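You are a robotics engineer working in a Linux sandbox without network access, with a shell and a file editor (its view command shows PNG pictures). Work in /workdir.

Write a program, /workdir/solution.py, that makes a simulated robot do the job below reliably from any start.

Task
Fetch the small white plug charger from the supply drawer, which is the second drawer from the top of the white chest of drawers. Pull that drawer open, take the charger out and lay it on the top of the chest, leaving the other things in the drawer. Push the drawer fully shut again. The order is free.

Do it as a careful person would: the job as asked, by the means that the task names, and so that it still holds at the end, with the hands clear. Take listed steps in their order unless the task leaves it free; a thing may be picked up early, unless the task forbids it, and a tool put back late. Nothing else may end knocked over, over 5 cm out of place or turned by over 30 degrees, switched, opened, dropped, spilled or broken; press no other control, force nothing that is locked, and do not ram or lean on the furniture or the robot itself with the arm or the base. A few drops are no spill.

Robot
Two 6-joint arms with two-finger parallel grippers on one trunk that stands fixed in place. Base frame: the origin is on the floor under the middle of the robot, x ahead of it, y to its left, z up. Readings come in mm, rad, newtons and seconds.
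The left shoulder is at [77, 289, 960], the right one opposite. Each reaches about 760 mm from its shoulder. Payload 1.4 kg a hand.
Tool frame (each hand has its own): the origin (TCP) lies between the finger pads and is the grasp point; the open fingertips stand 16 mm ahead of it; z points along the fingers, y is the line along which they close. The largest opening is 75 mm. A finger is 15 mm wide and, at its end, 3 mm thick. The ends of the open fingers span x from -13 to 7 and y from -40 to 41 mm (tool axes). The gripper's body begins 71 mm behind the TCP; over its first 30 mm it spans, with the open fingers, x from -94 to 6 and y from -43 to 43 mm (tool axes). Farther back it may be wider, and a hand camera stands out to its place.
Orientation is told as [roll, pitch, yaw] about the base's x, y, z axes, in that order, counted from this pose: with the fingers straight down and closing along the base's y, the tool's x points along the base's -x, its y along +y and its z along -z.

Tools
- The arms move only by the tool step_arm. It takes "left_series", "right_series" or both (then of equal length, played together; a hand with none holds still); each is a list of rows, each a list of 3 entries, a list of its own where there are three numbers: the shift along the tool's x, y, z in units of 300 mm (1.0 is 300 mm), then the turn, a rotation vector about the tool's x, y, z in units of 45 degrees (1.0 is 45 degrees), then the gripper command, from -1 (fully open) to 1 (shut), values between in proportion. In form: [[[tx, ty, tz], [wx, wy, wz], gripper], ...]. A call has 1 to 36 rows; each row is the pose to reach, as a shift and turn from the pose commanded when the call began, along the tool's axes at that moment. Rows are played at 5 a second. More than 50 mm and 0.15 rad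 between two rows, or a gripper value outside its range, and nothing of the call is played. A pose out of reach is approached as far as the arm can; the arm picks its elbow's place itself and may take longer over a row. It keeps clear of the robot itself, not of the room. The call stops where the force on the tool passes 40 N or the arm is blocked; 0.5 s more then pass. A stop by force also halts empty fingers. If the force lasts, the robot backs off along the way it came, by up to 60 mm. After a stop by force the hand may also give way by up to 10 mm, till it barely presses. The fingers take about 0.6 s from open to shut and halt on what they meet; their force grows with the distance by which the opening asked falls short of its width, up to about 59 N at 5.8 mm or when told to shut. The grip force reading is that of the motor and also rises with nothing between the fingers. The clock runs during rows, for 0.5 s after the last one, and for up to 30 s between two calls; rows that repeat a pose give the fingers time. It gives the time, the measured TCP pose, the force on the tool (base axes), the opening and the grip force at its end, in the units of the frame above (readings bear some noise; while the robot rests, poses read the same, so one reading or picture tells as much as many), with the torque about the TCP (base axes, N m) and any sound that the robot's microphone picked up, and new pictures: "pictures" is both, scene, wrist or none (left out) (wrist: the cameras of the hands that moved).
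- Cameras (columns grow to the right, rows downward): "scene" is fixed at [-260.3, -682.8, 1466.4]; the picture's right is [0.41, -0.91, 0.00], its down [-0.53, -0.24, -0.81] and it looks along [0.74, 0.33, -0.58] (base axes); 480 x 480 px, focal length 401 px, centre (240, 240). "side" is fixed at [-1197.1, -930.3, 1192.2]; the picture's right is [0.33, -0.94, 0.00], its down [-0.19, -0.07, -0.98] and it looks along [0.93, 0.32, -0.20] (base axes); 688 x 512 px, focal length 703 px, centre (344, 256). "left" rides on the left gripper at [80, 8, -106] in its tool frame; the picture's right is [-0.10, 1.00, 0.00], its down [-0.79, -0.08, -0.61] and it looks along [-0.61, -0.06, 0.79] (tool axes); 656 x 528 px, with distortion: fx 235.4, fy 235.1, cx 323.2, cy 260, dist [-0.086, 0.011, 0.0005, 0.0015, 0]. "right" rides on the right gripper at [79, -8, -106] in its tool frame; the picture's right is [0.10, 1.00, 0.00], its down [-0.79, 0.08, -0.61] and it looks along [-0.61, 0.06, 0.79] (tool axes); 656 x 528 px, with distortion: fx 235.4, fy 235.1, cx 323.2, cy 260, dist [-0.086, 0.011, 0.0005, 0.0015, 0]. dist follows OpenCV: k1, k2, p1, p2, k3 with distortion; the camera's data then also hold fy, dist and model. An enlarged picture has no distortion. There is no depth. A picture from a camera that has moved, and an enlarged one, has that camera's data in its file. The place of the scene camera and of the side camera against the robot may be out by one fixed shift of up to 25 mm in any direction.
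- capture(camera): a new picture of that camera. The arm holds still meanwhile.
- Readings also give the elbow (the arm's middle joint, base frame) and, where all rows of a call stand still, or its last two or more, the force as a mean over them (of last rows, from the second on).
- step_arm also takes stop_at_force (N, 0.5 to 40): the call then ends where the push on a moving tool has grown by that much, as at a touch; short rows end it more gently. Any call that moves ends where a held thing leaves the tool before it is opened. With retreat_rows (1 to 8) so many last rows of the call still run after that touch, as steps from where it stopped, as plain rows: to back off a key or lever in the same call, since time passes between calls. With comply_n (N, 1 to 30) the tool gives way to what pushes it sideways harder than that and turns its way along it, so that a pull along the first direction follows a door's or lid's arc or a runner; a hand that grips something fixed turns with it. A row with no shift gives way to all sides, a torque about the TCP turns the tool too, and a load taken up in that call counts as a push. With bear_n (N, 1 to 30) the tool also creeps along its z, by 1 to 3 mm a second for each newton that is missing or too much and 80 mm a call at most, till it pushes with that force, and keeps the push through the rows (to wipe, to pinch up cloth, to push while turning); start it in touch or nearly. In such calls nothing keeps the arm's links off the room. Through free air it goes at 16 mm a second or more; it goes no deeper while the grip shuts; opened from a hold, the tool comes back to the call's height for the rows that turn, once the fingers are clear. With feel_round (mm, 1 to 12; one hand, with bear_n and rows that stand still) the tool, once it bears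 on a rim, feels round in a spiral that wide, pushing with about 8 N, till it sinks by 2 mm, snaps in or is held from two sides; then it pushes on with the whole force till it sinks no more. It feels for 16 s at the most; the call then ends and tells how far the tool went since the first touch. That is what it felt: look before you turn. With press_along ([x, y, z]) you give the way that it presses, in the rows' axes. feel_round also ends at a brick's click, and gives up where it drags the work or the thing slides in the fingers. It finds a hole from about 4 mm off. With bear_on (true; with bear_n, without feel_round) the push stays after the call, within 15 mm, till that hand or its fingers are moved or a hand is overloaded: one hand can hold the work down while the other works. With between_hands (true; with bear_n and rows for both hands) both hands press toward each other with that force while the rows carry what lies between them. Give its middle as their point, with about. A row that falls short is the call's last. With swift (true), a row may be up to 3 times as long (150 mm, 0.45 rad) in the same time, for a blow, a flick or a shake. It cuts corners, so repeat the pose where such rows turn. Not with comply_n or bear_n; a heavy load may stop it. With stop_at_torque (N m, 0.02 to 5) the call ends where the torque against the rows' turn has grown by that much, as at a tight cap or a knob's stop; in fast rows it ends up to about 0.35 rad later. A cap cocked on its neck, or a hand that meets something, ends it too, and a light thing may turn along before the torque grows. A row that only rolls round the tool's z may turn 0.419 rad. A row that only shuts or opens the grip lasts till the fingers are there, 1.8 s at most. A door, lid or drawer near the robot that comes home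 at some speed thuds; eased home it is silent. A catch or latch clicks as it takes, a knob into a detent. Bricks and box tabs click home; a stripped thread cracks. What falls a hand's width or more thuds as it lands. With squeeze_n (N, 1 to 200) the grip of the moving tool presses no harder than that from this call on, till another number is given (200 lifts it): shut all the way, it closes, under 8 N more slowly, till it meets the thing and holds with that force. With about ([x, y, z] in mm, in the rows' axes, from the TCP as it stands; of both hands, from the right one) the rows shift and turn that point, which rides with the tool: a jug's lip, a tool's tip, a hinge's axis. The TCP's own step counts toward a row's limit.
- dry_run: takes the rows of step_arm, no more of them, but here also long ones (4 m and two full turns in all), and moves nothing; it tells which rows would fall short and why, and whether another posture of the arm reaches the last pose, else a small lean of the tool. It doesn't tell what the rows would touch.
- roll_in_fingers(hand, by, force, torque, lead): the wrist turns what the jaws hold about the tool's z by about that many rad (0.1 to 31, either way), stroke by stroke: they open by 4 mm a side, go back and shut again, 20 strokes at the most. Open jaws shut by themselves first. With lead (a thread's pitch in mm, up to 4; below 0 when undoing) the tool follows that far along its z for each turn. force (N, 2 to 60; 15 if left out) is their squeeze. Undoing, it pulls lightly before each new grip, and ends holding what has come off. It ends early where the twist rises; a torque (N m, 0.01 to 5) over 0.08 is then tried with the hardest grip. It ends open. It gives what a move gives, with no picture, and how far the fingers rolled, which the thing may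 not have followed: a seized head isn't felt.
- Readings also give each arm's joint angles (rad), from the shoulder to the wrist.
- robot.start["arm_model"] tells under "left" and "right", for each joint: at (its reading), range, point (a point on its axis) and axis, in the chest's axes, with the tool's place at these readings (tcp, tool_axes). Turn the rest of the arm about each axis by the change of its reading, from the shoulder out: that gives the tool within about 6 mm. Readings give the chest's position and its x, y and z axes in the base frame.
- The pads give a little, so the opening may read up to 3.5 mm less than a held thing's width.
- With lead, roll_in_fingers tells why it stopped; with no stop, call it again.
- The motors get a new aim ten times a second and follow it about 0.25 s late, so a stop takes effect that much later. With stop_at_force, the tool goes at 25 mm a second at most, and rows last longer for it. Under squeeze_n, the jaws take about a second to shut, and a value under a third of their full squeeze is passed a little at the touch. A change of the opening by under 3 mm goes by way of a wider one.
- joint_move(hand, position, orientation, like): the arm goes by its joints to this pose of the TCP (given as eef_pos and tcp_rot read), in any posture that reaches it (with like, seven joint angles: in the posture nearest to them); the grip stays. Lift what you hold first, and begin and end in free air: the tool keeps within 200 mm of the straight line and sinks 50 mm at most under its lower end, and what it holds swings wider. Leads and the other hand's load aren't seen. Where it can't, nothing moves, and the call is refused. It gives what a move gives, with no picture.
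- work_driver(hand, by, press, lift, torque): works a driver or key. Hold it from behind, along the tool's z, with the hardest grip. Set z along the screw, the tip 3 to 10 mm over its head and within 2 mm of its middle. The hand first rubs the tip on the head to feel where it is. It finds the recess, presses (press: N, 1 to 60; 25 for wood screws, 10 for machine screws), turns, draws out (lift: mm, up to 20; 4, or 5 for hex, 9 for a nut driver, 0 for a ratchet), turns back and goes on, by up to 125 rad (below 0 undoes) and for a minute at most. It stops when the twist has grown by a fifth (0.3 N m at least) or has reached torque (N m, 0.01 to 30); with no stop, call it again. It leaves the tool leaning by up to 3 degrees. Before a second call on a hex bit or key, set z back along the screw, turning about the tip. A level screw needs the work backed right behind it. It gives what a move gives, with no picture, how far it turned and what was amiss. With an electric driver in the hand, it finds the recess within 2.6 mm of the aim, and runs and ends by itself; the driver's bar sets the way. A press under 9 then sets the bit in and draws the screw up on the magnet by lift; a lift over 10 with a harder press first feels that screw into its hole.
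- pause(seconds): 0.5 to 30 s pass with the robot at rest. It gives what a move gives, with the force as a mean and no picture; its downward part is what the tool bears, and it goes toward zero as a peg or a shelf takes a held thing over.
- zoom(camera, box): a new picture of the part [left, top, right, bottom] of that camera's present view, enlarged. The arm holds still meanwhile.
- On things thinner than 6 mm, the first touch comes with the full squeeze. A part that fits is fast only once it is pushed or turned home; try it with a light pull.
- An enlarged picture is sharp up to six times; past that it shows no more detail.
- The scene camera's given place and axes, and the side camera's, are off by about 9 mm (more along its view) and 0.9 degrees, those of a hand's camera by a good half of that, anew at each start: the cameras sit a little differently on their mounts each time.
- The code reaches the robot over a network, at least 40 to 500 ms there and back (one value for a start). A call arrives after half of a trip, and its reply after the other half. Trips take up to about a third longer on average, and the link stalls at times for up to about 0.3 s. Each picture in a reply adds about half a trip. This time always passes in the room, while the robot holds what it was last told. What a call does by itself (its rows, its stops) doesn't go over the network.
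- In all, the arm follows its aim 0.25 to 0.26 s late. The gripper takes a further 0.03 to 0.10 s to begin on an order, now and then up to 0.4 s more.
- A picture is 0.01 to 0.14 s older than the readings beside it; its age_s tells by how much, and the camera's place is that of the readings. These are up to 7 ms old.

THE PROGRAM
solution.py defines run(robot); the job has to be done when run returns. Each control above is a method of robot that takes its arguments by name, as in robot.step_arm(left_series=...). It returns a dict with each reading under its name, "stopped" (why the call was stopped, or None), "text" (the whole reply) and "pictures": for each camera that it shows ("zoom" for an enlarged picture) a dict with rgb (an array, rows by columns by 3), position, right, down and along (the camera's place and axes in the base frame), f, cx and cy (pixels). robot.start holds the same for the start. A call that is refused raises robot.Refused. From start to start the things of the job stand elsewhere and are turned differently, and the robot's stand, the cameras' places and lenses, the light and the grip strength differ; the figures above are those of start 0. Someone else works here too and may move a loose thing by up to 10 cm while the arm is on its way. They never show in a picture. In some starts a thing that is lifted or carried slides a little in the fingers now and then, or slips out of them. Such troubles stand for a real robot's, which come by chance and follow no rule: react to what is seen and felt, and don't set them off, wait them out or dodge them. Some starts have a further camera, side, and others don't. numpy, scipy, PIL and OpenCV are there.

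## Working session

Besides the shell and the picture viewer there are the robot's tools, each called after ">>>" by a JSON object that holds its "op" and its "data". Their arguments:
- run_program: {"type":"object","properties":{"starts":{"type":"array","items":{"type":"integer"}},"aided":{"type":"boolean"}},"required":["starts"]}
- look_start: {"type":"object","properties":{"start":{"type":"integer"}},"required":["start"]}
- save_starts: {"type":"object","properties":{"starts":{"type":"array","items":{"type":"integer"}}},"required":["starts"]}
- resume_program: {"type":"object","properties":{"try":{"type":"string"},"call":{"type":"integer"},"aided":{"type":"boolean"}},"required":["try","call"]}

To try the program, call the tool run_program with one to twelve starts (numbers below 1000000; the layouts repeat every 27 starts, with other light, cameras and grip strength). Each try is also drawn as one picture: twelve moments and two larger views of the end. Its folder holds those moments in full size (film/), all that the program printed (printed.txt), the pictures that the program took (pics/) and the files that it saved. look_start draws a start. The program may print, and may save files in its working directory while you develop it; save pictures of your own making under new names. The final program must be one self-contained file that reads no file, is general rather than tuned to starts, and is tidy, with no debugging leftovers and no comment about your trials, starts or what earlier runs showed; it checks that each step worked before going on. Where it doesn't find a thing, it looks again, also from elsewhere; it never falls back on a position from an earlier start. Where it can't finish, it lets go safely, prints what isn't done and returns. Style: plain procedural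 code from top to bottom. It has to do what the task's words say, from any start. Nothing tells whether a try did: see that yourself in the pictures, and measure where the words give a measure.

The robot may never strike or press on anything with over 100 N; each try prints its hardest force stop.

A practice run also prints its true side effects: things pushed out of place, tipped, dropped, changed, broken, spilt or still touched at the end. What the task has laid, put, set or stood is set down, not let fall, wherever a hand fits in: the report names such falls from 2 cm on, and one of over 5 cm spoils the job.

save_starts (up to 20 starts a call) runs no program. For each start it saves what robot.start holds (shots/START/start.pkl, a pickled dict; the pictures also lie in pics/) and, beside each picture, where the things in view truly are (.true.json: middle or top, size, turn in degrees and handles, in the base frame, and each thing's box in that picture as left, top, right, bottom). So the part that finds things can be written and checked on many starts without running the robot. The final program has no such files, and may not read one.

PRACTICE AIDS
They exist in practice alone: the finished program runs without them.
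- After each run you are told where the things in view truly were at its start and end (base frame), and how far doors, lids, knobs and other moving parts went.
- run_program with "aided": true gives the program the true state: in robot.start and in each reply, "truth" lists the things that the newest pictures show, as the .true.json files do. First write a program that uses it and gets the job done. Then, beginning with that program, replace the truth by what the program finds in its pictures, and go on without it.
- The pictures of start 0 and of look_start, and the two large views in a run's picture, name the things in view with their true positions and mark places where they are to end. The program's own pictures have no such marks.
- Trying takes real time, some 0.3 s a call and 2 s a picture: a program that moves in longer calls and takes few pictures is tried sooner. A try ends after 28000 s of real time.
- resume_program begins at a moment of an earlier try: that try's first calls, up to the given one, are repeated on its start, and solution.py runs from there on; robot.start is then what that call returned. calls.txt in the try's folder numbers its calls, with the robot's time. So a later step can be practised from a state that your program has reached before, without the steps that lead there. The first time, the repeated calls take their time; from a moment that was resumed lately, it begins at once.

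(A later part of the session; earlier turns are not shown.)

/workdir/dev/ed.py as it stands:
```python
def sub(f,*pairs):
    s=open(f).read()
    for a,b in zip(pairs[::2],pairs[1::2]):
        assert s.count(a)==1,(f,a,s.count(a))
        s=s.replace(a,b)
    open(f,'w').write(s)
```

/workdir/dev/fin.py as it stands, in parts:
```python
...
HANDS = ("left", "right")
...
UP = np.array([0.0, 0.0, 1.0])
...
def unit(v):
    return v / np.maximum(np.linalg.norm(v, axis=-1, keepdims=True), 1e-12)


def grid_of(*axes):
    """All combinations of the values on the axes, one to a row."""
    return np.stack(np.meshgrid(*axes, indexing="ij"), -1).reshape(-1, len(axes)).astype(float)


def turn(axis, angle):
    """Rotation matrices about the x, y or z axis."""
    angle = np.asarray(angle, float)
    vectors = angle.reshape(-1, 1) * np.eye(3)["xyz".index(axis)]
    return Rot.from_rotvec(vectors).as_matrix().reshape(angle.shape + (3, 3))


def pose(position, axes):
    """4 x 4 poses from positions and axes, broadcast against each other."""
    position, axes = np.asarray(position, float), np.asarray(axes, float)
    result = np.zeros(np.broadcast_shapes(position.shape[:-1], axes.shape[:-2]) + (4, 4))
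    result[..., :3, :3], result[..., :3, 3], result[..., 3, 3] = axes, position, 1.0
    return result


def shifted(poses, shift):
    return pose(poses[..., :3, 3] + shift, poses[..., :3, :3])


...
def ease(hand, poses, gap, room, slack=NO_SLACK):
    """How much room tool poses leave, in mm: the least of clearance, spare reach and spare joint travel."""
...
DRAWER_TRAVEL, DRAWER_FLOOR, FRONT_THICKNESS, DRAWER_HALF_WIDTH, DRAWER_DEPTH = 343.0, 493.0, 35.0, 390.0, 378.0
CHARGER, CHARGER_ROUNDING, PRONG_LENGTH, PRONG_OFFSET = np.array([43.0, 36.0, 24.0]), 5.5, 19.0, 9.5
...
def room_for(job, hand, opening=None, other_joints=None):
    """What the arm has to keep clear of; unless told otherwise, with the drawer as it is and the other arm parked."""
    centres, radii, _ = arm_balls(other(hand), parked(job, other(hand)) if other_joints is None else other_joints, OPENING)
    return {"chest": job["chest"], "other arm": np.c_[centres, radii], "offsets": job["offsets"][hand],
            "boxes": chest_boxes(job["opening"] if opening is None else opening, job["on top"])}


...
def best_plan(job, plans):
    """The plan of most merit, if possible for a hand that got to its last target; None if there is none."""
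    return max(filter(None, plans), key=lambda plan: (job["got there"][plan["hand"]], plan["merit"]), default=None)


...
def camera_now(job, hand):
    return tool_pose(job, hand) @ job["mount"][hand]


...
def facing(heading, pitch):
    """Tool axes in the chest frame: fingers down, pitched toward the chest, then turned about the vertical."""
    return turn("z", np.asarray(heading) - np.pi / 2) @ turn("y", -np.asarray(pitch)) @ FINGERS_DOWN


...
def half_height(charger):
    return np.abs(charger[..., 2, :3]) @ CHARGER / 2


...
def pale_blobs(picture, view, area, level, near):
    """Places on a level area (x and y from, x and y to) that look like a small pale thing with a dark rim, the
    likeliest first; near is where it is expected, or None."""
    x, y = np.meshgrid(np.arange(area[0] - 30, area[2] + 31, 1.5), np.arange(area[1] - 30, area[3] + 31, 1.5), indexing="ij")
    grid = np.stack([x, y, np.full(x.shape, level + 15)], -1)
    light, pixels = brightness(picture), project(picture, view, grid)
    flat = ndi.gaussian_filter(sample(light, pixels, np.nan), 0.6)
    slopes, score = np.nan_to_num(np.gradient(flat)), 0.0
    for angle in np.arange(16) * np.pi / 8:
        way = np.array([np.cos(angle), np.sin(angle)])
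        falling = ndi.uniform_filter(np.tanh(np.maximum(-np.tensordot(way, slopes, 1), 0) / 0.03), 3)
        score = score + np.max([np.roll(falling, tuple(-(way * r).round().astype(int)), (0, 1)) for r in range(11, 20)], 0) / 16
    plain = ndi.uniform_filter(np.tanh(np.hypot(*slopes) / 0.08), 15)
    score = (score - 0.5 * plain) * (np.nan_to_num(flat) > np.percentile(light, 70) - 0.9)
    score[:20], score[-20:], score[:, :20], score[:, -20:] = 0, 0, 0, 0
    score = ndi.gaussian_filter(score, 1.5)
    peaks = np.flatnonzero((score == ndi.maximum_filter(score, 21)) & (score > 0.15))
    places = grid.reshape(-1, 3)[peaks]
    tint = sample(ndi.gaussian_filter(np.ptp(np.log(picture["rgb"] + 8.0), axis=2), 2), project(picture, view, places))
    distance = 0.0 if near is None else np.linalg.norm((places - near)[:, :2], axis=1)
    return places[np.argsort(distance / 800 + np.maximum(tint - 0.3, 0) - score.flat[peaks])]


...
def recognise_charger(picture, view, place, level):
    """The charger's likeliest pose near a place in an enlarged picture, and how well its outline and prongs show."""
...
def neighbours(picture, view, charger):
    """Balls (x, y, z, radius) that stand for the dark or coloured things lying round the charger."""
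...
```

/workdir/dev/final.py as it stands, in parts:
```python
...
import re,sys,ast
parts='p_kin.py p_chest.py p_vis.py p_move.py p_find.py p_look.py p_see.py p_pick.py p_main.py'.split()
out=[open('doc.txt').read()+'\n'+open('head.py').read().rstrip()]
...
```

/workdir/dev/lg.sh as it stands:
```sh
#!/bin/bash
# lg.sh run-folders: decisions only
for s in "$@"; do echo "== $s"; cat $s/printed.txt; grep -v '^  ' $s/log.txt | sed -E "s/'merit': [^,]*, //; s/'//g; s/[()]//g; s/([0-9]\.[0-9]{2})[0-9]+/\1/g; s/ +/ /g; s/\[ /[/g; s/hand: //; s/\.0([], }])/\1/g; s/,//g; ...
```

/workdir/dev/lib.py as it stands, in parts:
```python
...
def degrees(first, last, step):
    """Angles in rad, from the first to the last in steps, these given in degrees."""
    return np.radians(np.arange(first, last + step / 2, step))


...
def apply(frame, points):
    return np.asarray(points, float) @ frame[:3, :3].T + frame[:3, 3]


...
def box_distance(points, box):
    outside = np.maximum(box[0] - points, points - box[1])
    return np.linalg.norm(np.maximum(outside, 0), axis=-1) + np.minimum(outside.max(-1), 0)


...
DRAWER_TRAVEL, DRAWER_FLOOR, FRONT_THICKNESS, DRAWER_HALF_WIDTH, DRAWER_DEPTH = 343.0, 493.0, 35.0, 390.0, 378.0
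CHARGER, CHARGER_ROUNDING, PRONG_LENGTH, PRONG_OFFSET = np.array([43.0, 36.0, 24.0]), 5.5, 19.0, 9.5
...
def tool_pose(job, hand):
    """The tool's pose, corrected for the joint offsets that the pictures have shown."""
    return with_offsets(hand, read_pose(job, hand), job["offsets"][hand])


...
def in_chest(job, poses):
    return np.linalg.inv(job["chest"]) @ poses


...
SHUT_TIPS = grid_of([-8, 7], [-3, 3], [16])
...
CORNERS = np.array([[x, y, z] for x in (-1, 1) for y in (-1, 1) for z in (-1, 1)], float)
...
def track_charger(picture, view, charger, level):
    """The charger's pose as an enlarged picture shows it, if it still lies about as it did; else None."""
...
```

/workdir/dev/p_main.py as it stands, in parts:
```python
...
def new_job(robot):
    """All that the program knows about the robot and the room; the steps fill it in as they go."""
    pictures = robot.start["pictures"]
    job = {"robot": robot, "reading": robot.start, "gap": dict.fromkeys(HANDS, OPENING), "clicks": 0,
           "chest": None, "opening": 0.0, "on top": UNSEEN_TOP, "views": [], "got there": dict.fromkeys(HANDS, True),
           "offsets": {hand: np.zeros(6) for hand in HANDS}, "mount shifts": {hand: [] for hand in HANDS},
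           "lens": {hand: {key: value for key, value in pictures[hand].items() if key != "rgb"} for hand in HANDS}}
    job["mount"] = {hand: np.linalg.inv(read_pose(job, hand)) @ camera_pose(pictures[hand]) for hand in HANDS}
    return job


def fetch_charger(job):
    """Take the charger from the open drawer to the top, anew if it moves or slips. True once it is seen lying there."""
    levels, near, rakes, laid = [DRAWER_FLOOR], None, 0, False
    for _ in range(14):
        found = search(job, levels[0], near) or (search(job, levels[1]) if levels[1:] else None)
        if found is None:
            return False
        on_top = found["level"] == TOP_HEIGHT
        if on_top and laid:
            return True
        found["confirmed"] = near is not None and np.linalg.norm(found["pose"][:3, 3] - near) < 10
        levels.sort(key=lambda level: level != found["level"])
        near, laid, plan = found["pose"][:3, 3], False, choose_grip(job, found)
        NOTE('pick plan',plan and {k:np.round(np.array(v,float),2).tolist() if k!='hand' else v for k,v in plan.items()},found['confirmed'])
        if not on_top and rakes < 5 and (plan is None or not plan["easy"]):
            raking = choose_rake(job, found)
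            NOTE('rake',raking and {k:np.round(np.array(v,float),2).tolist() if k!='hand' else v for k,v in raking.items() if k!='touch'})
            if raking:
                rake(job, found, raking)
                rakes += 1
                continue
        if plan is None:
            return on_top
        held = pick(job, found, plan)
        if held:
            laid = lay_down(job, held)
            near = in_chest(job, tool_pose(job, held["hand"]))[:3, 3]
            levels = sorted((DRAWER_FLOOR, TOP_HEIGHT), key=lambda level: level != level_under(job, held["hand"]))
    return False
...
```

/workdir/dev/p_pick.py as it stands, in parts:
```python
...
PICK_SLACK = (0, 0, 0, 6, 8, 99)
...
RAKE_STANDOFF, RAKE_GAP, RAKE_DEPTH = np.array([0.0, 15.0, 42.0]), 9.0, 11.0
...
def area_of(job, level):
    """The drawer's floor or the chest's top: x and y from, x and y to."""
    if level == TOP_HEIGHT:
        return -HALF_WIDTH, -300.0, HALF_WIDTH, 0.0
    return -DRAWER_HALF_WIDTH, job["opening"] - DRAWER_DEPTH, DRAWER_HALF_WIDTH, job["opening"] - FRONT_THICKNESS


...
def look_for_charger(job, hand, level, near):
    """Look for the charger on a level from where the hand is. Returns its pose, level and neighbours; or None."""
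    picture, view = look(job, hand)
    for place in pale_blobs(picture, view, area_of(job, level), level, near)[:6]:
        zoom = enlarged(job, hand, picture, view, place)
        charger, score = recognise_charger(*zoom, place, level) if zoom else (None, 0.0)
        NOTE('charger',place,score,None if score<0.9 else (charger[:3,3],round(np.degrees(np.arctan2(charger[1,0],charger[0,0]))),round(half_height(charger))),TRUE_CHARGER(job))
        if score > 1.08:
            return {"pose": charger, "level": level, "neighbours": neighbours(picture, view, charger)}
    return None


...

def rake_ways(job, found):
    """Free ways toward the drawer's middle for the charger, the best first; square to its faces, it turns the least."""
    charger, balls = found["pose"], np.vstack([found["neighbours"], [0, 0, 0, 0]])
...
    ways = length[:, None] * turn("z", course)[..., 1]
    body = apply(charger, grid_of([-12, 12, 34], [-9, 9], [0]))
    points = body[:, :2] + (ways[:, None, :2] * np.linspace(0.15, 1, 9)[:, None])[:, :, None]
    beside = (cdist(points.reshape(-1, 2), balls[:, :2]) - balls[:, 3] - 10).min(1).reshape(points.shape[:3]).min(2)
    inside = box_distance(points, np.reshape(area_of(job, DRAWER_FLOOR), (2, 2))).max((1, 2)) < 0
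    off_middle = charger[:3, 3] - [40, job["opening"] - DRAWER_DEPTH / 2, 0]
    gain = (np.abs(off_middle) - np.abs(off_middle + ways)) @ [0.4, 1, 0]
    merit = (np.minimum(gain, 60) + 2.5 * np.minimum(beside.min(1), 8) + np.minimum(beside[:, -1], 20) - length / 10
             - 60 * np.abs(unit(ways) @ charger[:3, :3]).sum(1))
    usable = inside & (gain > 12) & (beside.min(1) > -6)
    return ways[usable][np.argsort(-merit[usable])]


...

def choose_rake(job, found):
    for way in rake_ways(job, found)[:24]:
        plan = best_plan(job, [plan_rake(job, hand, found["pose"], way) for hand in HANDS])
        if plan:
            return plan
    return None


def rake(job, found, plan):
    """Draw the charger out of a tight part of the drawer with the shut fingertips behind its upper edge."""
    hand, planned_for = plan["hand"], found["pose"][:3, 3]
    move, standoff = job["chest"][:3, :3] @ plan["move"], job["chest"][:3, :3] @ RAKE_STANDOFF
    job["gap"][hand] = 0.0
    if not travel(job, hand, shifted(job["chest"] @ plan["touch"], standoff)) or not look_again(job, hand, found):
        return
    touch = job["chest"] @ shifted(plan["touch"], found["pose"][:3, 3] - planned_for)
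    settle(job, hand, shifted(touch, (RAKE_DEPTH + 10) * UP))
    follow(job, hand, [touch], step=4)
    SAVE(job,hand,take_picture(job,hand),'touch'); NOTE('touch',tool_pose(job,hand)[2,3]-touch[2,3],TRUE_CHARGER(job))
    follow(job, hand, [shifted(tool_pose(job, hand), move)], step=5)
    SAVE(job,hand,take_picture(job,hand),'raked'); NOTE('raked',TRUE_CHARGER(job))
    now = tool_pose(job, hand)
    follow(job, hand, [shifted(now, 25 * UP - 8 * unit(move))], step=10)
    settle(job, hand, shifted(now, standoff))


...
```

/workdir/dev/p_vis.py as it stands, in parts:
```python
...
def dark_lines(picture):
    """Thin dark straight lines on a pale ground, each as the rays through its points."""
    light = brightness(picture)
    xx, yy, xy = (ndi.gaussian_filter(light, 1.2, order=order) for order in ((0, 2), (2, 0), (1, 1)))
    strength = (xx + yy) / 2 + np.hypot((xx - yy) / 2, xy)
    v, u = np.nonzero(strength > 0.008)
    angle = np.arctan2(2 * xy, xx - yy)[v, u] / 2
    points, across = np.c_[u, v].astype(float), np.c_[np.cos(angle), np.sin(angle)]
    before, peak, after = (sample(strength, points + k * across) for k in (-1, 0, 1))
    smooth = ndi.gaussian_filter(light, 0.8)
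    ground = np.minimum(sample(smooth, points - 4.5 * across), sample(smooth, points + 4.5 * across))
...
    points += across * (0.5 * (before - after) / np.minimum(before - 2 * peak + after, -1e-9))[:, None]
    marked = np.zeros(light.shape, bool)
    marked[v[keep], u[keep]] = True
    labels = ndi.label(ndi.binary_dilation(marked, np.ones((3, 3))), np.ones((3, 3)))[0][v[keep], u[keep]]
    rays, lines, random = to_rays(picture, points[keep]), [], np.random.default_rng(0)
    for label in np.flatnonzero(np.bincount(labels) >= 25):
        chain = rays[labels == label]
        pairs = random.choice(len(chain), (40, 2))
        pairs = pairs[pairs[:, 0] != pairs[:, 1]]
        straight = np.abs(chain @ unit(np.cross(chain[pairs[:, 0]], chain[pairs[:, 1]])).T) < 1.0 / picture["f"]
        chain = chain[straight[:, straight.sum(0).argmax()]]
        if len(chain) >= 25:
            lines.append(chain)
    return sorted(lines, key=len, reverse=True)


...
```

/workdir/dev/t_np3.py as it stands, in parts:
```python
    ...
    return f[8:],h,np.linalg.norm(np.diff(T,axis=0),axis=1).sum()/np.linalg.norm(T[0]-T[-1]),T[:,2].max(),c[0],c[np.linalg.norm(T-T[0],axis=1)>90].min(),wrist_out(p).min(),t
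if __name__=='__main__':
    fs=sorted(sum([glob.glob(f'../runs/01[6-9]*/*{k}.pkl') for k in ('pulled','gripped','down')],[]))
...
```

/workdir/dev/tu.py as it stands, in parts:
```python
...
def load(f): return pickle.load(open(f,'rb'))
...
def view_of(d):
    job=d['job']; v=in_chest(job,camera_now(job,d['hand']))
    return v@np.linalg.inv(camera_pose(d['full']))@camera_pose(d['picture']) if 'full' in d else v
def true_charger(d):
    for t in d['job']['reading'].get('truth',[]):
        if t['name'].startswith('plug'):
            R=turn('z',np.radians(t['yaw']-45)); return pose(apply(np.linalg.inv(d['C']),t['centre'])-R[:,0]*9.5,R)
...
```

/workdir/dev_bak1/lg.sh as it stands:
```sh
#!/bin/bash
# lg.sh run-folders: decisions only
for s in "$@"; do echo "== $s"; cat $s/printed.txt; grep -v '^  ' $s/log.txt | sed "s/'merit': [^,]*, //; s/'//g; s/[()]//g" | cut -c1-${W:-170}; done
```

>>> {"op": "run_program", "data": {"starts": [1018], "aided": true}}

```text
start 1018: the program ran to its end; ended at 218 s after 95 calls; force stops 0; side effects: none; picture: runs/021_start1018/film.png
truly, at the start (base frame, mm): second white chest drawer middle [526.0, -314.0, 527.0], slid to 0.0 (shut 0.0, open 343.0); white chest top top [573.0, -361.0, 820.0], turned -135.0 degrees; measuring jug middle [551.0, -325.0, 892.0], turned -115.0 degrees; tea towel middle [327.0, -467.0, 823.0], its own corners [[465.0, -437.0, 821.0], [461.0, -431.0, 823.0], [456.0, -438.0, 824.0], [457.0, -442.0, 825.0]], 27% lying open; top white chest drawer middle [527.0, -315.0, 696.0], slid to 0.0 (shut 0.0, open 343.0)
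truly, at the end (base frame, mm): second white chest drawer middle [526.0, -314.0, 527.0], slid to -0.0 (shut 0.0, open 343.0); plug charger middle [562.0, -147.0, 832.0], turned -173.0 degrees; white chest top top [573.0, -361.0, 820.0], turned -135.0 degrees; tea towel middle [327.0, -467.0, 823.0], its own corners [[465.0, -437.0, 821.0], [461.0, -431.0, 823.0], [456.0, -438.0, 824.0], [457.0, -442.0, 825.0]], 27% lying open; measuring jug middle [551.0, -325.0, 892.0], turned -115.0 degrees; mug middle [410.0, -665.0, 867.0], turned 175.0 degrees; top white chest drawer middle [527.0, -315.0, 696.0], slid to 0.0 (shut 0.0, open 343.0)
truly, parts that move: second white chest drawer slides from 0 (shut) to 343 (open) mm: 0 at the start, 0 to 343 on the way, -0 at the end; top white chest drawer slides from 0 (shut) to 343 (open) mm: 0 at the start, 0 to 0 on the way, 0 at the end; third white chest drawer slides from 0 (shut) to 343 (open) mm: 0 at the start, 0 to 0 on the way, 0 at the end; bottom white chest drawer slides from 0 (shut) to 343 (open) mm: 0 at the start, 0 to 0 on the way, 0 at the end
```

```bash
cd /workdir/dev; W=200 X='^knob\|^opening\|^plan\|^top' ./lg.sh ../runs/021_start1018 | head -16; grep -B4 -A4 -m1 "^touch" ../runs/021_start1018/log.txt | cut -c1-130; ls ../runs/020_start1018/pics | grep png | tr '\n' ' '; python3 - <<'E'
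from PIL import Image
import glob
fs=[f for f in sorted(glob.glob('../runs/020_start1018/pics/*zoom*.png'))]
ims=[Image.open(f).convert('RGB') for f in fs][:12]
W=Image.new('RGB',(4*260,3*220),'black')
for i,im in enumerate(ims):
    im.thumbnail((258,218)); W.paste(im,(i%4*260,i//4*220))
W.save('m.png'); print(len(fs))
E
```

```text
== ../runs/021_start1018
charger [76.5 -8. 508. ] 1.27 [77.3 -10.9 504. ] 99 12 [76.3 -14.4 505. ] 98 0
pick plan None False
rake {right move: [-16.56 48.22 0]}
again 0.97 [77.3 -7.7 506.4] 99 [76.3 -14.4 505. ] 98 0
touch 6.87 [77.  -15.1 506. ] 98 1
raked [55.6 25.9 505. ] 97 0
charger [52.5 29.5 508. ] 1.27 [52.8 29.  505.6] 97 12 [50.8 28.  505. ] 98 0
pick plan {right grip: [1 3.14 0.73 0 4 10] easy: 0} False
rake {right move: [0 84 0]}
again 0.95 [54.2 33.2 505.7] 98 [50.8 28.  505. ] 98 0
touch -0.67 [50.8 28.  505. ] 98 0
raked [50.4 103.7 505. ] 100 0
charger [45. 106. 508.] 1.3 [45.4 103.9 501.6] 98 12 [43.2 103.7 505. ] 99 0
pick plan {right grip: [1 3.14 0.21 0 4 0] easy: 1} False
again 0.97 [46.9 109.8 504.8] 98 [43.2 103.7 505. ] 99 0
  r t89.3 n21 [ 79.7   1.9 557.5] err [-3.3  1.  -2.3] 0.7 F [-1.6, -0.6, 3.8] gap 0.1  
again 0.97 (([ 77.3,  -7.7, 506.4]), 99) (([ 76.3, -14.4, 505. ]), 98.0, 0)
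  r t91.0 n4 [ 79.8 -13.3 542.3] err [-0.8 -1.3  1.1] 0.5 F [-1.8, -1.2, 4.4] gap 0.1  
  r t93.1 n8 [ 87.3 -17.  527.1] err [7.1 1.5 6.9] 1.7 F [0.3, 0.4, 0.0] gap 0.1  
touch 6.87 (([ 77. , -15.1, 506. ]), 98.0, 1)
  r t96.5 n13 [ 68.   26.7 527.4] err [ 1.3 -5.1  0.4] 1.3 F [0.1, -1.6, 3.7] gap 0.1  
raked (([ 55.6,  25.9, 505. ]), 97.0, 0)
  r t98.1 n5 [ 62.2  26.9 539. ] err [-11.4  -0.5 -13.4] 2.0 F [1.3, 0.1, -3.9] gap 0.1  
  r t99.7 n5 [ 67.7  39.2 567.4] err [ 1.6 -2.  -2. ] 1.2 F [1.1, 1.7, -3.3] gap 0.1  
000_left.png 000_right.png 000_scene.png 000_side.png 004_right.png 006_right.png 010_left.png 013_left.png 017_right.png 022_left.png 038_right.png 039_zoom.png 042_right.png 043_zoom.png 053_right.png 054_zoom.png 057_right.png 058_zoom.png 067_right.png 068_zoom.png 071_right.png 072_zoom.png 082_right.png 083_zoom.png 085_right.png 086_zoom.png 095_right.png 096_zoom.png 098_right.png 099_zoom.png 108_right.png 109_zoom.png 11
```

View /workdir/dev/m.png

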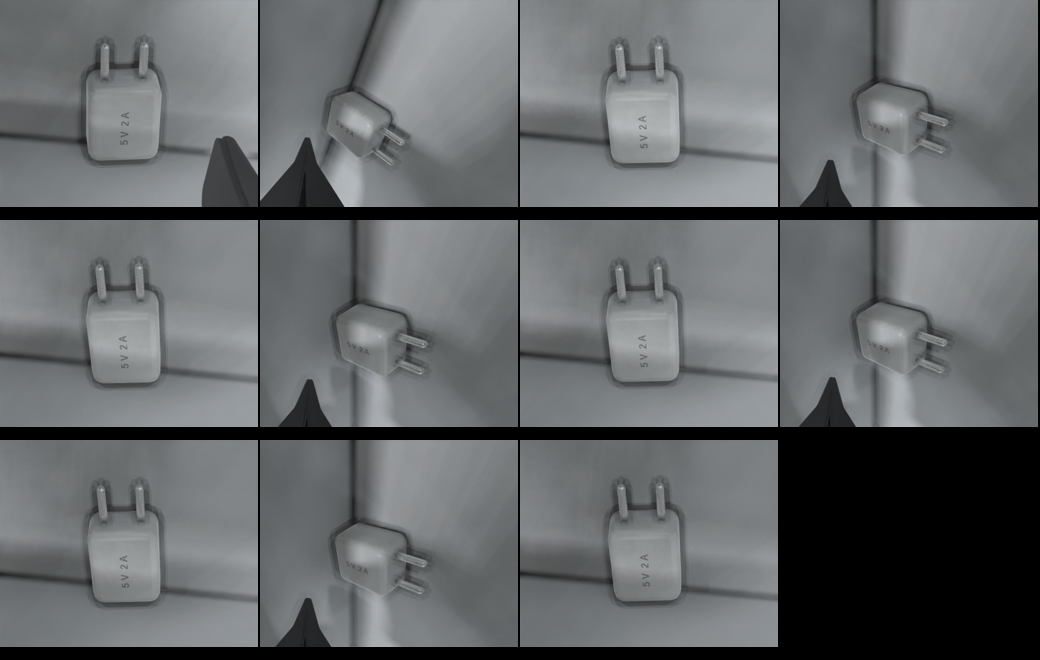

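```bash
cd /workdir/dev; python3 - <<'E'
from tu import *
for f in sorted(glob.glob('../runs/01[5-9]*/*_touch.pkl')+glob.glob('../runs/02*/*_touch.pkl')):
    d=load(f); d['C']=d['job']['C']; job=d['job']; h=d['hand']; T=true_charger(d)
    import os,re
    n=int(os.path.basename(f)[:2]); z=load(os.path.dirname(f)+'/%02d_zoom.pkl'%(n-1)); z['C']=d['C']; r=load(os.path.dirname(f)+'/%02d_raked.pkl'%(n+1)); r['C']=d['C']
    T0=true_charger(z); c=track_charger(z['picture'],view_of(z),T0,DRAWER_FLOOR); c=T0 if c is None else c
    P=in_chest(job,tool_pose(job,h)); tips=apply(P,SHUT_TIPS); Q=in_chest(job,tool_pose(r['job'],h)); T1=true_charger(r)
    own=apply(np.linalg.inv(c),tips); box=np.array([-CHARGER[:2]/2,CHARGER[:2]/2])
    print(f[8:-10].replace('_start',':'),h[0],'gap to wall %.0f'%((apply(T0,CORNERS*(CHARGER/2-5.5))[:,1].min()-5.5)+35),'clear %.0f'%box_distance(own[:,:2],box).min(),'depth %.0f->%.0f'%(c[2,3]+12-tips[:,2].min(),c[2,3]+12-apply(Q,SHUT_TIPS)[:,2].min()),'tool moved',(Q-P)[:2,3].round(),'charger',None if T1 is None else (T1-T0)[:2,3].round(),'z',P[:3,2].round(2)*100)
E
```

```text
015:13/15 r gap to wall 20 clear 6 depth 10->10 tool moved [-56.  57.] charger [-55.  55.] z [ 20. -65. -73.]
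015:6/15 r gap to wall 13 clear 7 depth 8->7 tool moved [17. 59.] charger [16. 54.] z [ -0. -79. -61.]
016:11/16 r gap to wall 20 clear 3 depth 8->7 tool moved [-71.  35.] charger [-70.  32.] z [ 39. -57. -72.]
016:14/18 r gap to wall 55 clear 12 depth 2->5 tool moved [-23.  82.] charger [-19.  69.] z [ 15. -42. -89.]
016:6/16 r gap to wall 13 clear 8 depth 9->8 tool moved [20. 62.] charger [17. 58.] z [  0. -79. -62.]
017:18/16 r gap to wall 21 clear 8 depth 10->9 tool moved [-1. 80.] charger [-2. 77.] z [ 20. -66. -72.]
017:19/16 r gap to wall -2 clear 1 depth 4->3 tool moved [-18.  44.] charger [-17.  40.] z [ 24. -76. -60.]
017:19/22 r gap to wall 42 clear 7 depth 10->9 tool moved [-1. 80.] charger [-3. 75.] z [  0. -56. -83.]
017:20/25 r gap to wall 15 clear 8 depth 9->8 tool moved [-3. 81.] charger [-5. 79.] z [ -1. -69. -73.]
017:26/16 r gap to wall 27 clear 7 depth 8->7 tool moved [-2. 79.] charger [-1. 75.] z [  0. -57. -82.]
018:33/16 r gap to wall 13 clear 8 depth 8->7 tool moved [17. 59.] charger [16. 54.] z [ -0. -79. -62.]
018:38/19 r gap to wall 20 clear 2 depth 7->7 tool moved [-68.  36.] charger [-66.  33.] z [ 39. -56. -73.]
018:40/16 r gap to wall 20 clear 7 depth 11->9 tool moved [-58.  56.] charger [-55.  52.] z [ 20. -66. -73.]
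019:47/16 r gap to wall 15 clear 9 depth 9->8 tool moved [-2. 81.] charger [-2. 77.] z [ -0. -69. -73.]
019:67/16 r gap to wall 21 clear 7 depth 11->10 tool moved [-56.  55.] charger [-54.  49.] z [ 20. -65. -73.]
021:1018/16 r gap to wall -2 clear 0 depth 4->3 tool moved [-19.  44.] charger [-21.  40.] z [ 24. -76. -60.]
021:1018/22 r gap to wall 40 clear 8 depth 11->10 tool moved [ 1. 80.] charger [-0. 76.] z [  0. -57. -82.]
```

```bash
cd /workdir/dev; python3 - <<'E'
from ed import sub
s=open('p_pick.py').read()
old=s[s.index('def rake_ways'):s.index('def rake(job')]
new='''def rear_edge(charger, ways):
    """Where fingertips that move along the ways meet the charger, a little under its upper edge."""
    to_edge = np.abs(unit(ways) @ charger[:3, :3]) @ (CHARGER / 2 - CHARGER_ROUNDING) + CHARGER_ROUNDING
    return charger[:3, 3] - to_edge[..., None] * unit(ways) + (half_height(charger) - RAKE_DEPTH) * UP


def rake_ways(job, found, vain_ways):
    """Free ways toward the drawer's middle for the charger, the best first: with room for the fingertips behind it,
    square to its faces so that it turns little, and unlike those that have failed to move it."""
    charger, balls = found["pose"], np.vstack([found["neighbours"], [0, 0, 0, 0]])
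    area = np.reshape(area_of(job, DRAWER_FLOOR), (2, 2))
    course, length = grid_of(degrees(-180, 165, 15), [25, 40, 55, 75]).T
    ways = length[:, None] * turn("z", course)[..., 1]
    body = apply(charger, grid_of([-12, 12, 34], [-9, 9], [0]))
    points = body[:, :2] + (ways[:, None, :2] * np.linspace(0.15, 1, 9)[:, None])[:, :, None]
    beside = (cdist(points.reshape(-1, 2), balls[:, :2]) - balls[:, 3] - 10).min(1).reshape(points.shape[:3]).min(2)
    inside = box_distance(points, area).max((1, 2)) < 0
    cramped = np.maximum(box_distance((rear_edge(charger, ways) - 10 * unit(ways))[:, :2], area), 0)
    tried = (unit(ways) @ unit(np.reshape(vain_ways, (-1, 3))).T > 0.9).sum(1)
    off_middle = charger[:3, 3] - [40, job["opening"] - DRAWER_DEPTH / 2, 0]
    gain = (np.abs(off_middle) - np.abs(off_middle + ways)) @ [0.4, 1, 0]
    merit = (np.minimum(gain, 60) + 2.5 * np.minimum(beside.min(1), 8) + np.minimum(beside[:, -1], 20) - length / 10
             - 60 * np.abs(unit(ways) @ charger[:3, :3]).sum(1) - 8 * cramped - 100 * tried)
    usable = inside & (gain > 5) & (beside.min(1) > -6)
    return ways[usable][np.argsort(-merit[usable])]


def plan_rake(job, hand, charger, way):
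    """How this hand sets its shut fingertips behind the charger's upper edge to draw it along the way."""
    area, edge = np.reshape(area_of(job, DRAWER_FLOOR), (2, 2)), rear_edge(charger, way)
    heading, pitch, roll = grid_of(np.linspace(-1.2, 1.2, 9), np.linspace(-0.45, 0.9, 10), degrees(-102, 102, 17)).T
    axes = facing(heading, pitch) @ turn("z", roll)
    edgewise = axes[..., 0] @ unit(way)
    overhang = np.maximum(6 * edgewise, -18 * edgewise)
    places = edge - (RAKE_GAP + overhang)[:, None] * unit(way)
    places[:, :2] = np.clip(places[:, :2], area[0] + 7, area[1] - 7)
    tips, moves = axes @ SHUT_TIPS.T, edge + way - places
    touches = pose(places - np.c_[tips[:, :2].mean(2), tips[:, 2].min(1)], axes)
    room = np.min([ease(hand, job["chest"] @ shifted(touches, shift), 0.0, room_for(job, hand), PICK_SLACK)
                   for shift in (0, moves, RAKE_STANDOFF, moves + RAKE_STANDOFF)], 0)
    merit = np.minimum(room, 28) - 25 * np.abs(pitch) - 14 * np.abs(edgewise) - overhang
    k = np.where(room > 14, merit, -np.inf).argmax()
    return {"merit": merit[k], "hand": hand, "touch": touches[k], "move": moves[k]} if room[k] > 14 else None


def choose_rake(job, found, vain_ways):
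    for way in rake_ways(job, found, vain_ways)[:30]:
        plan = best_plan(job, [plan_rake(job, hand, found["pose"], way) for hand in HANDS])
        if plan:
            return plan
    return None


'''
sub('p_pick.py',old,new)
sub('p_main.py','levels, near, rakes, laid = [DRAWER_FLOOR], None, 0, False','levels, near, rakes, vain_ways, laid = [DRAWER_FLOOR], None, 0, [], False',
'''        levels.sort(key''','''        vain_ways = vain_ways if found["confirmed"] else []
        levels.sort(key''',
'rakes < 5','rakes < 7','range(14)','range(16)',
'choose_rake(job, found)','choose_rake(job, found, vain_ways)',
'''                rakes += 1
''','''                rakes, vain_ways = rakes + 1, vain_ways + [raking["move"]]
''')
sub('p_vis.py','''    keep = (peak >= before) & (peak > after) & (ground > np.maximum(smooth[v, u] + 0.03, np.percentile(light, 70) - 0.7))
''','''    pale_ground = ground > np.maximum(smooth[v, u] + 0.03, np.percentile(light, 70) - 0.7)
    keep = (peak >= before) & (peak > after) & pale_ground
''') if False else None
E
./mk.sh p_main.py; python3 final.py fin.py; sed -n 338p fin.py; cat emb.py; cat > t_rk.py <<'E'
from tu import *
import os
from multiprocessing import Pool
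def one(f):
    n=int(os.path.basename(f)[:2]); z=load(os.path.dirname(f)+'/%02d_zoom.pkl'%(n-3)); job=z['job']; job.setdefault('got there',dict.fromkeys(HANDS,True))
    c,s=recognise_charger(z['picture'],view_of(z),z['place'],DRAWER_FLOOR); V=in_chest(job,camera_now(job,z['hand']))
    fd={'pose':c,'level':DRAWER_FLOOR,'neighbours':neighbours(z['full'],V,c)}; vain=[]; out=f[8:-10].replace('_start',':')
    for _ in range(3 if '1018' in f or '19/16' in f else 2):
        t=time.process_time(); p=choose_rake(job,fd,vain); t=time.process_time()-t
        if p is None: out+=' None'; break
        tips=apply(np.linalg.inv(c),apply(p['touch'],SHUT_TIPS))
        out+=' | %s %s clear %.0f t%.0f'%(p['hand'][0],p['move'][:2].round(),box_distance(tips[:,:2],np.array([-CHARGER[:2]/2,CHARGER[:2]/2])).min(),t); vain.append(p['move'])
    return out
if __name__=='__main__':
    fs=sorted(glob.glob('../runs/01[6-7]*/*_touch.pkl')+glob.glob('../runs/019*67/*_touch.pkl')+glob.glob('../runs/02*/*_touch.pkl'))
    print('\n'.join(Pool(2).map(one,fs)))
E
python3 t_rk.py
```

```text
unused [] lines 1492 long 1
    keep = (peak >= before) & (peak > after) & (ground > np.maximum(smooth[v, u] + 0.03, np.percentile(light, 70) - 0.7))
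import sys,pickle,base64,zlib
j=pickle.load(open(sys.argv[1],'rb'))['job']; j.pop('reading'); j['views']=[]
open('state.py','w').write(f"import base64,zlib\nSTATE={base64.b64encode(zlib.compress(pickle.dumps(j)))!r}\n")multiprocessing.pool.RemoteTraceback: 
"""
Traceback (most recent call last):
  File "/workdir/dev/t_rk.py", line 5, in one
    n=int(os.path.basename(f)[:2]); z=load(os.path.dirname(f)+'/%02d_zoom.pkl'%(n-3)); job=z['job']; job.setdefault('got there',dict.fromkeys(HANDS,True))
                                      ~~~~^^^^^^^^^^^^^^^^^^^^^^^^^^^^^^^^^^^^^^^^^^^
  File "/workdir/dev/tu.py", line 4, in load
    def load(f): return pickle.load(open(f,'rb'))
                                    ~~~~^^^^^^^^
FileNotFoundError: [Errno 2] No such file or directory: '../runs/016_start14/15_zoom.pkl'
"""

The above exception was the direct cause of the following exception:

Traceback (most recent call last):
  File "/workdir/dev/t_rk.py", line 16, in <module>
    print('\n'.join(Pool(2).map(one,fs)))
                    ~~~~~~~~~~~^^^^^^^^
FileNotFoundError: [Errno 2] No such file or directory: '../runs/016_start14/15_zoom.pkl'
```

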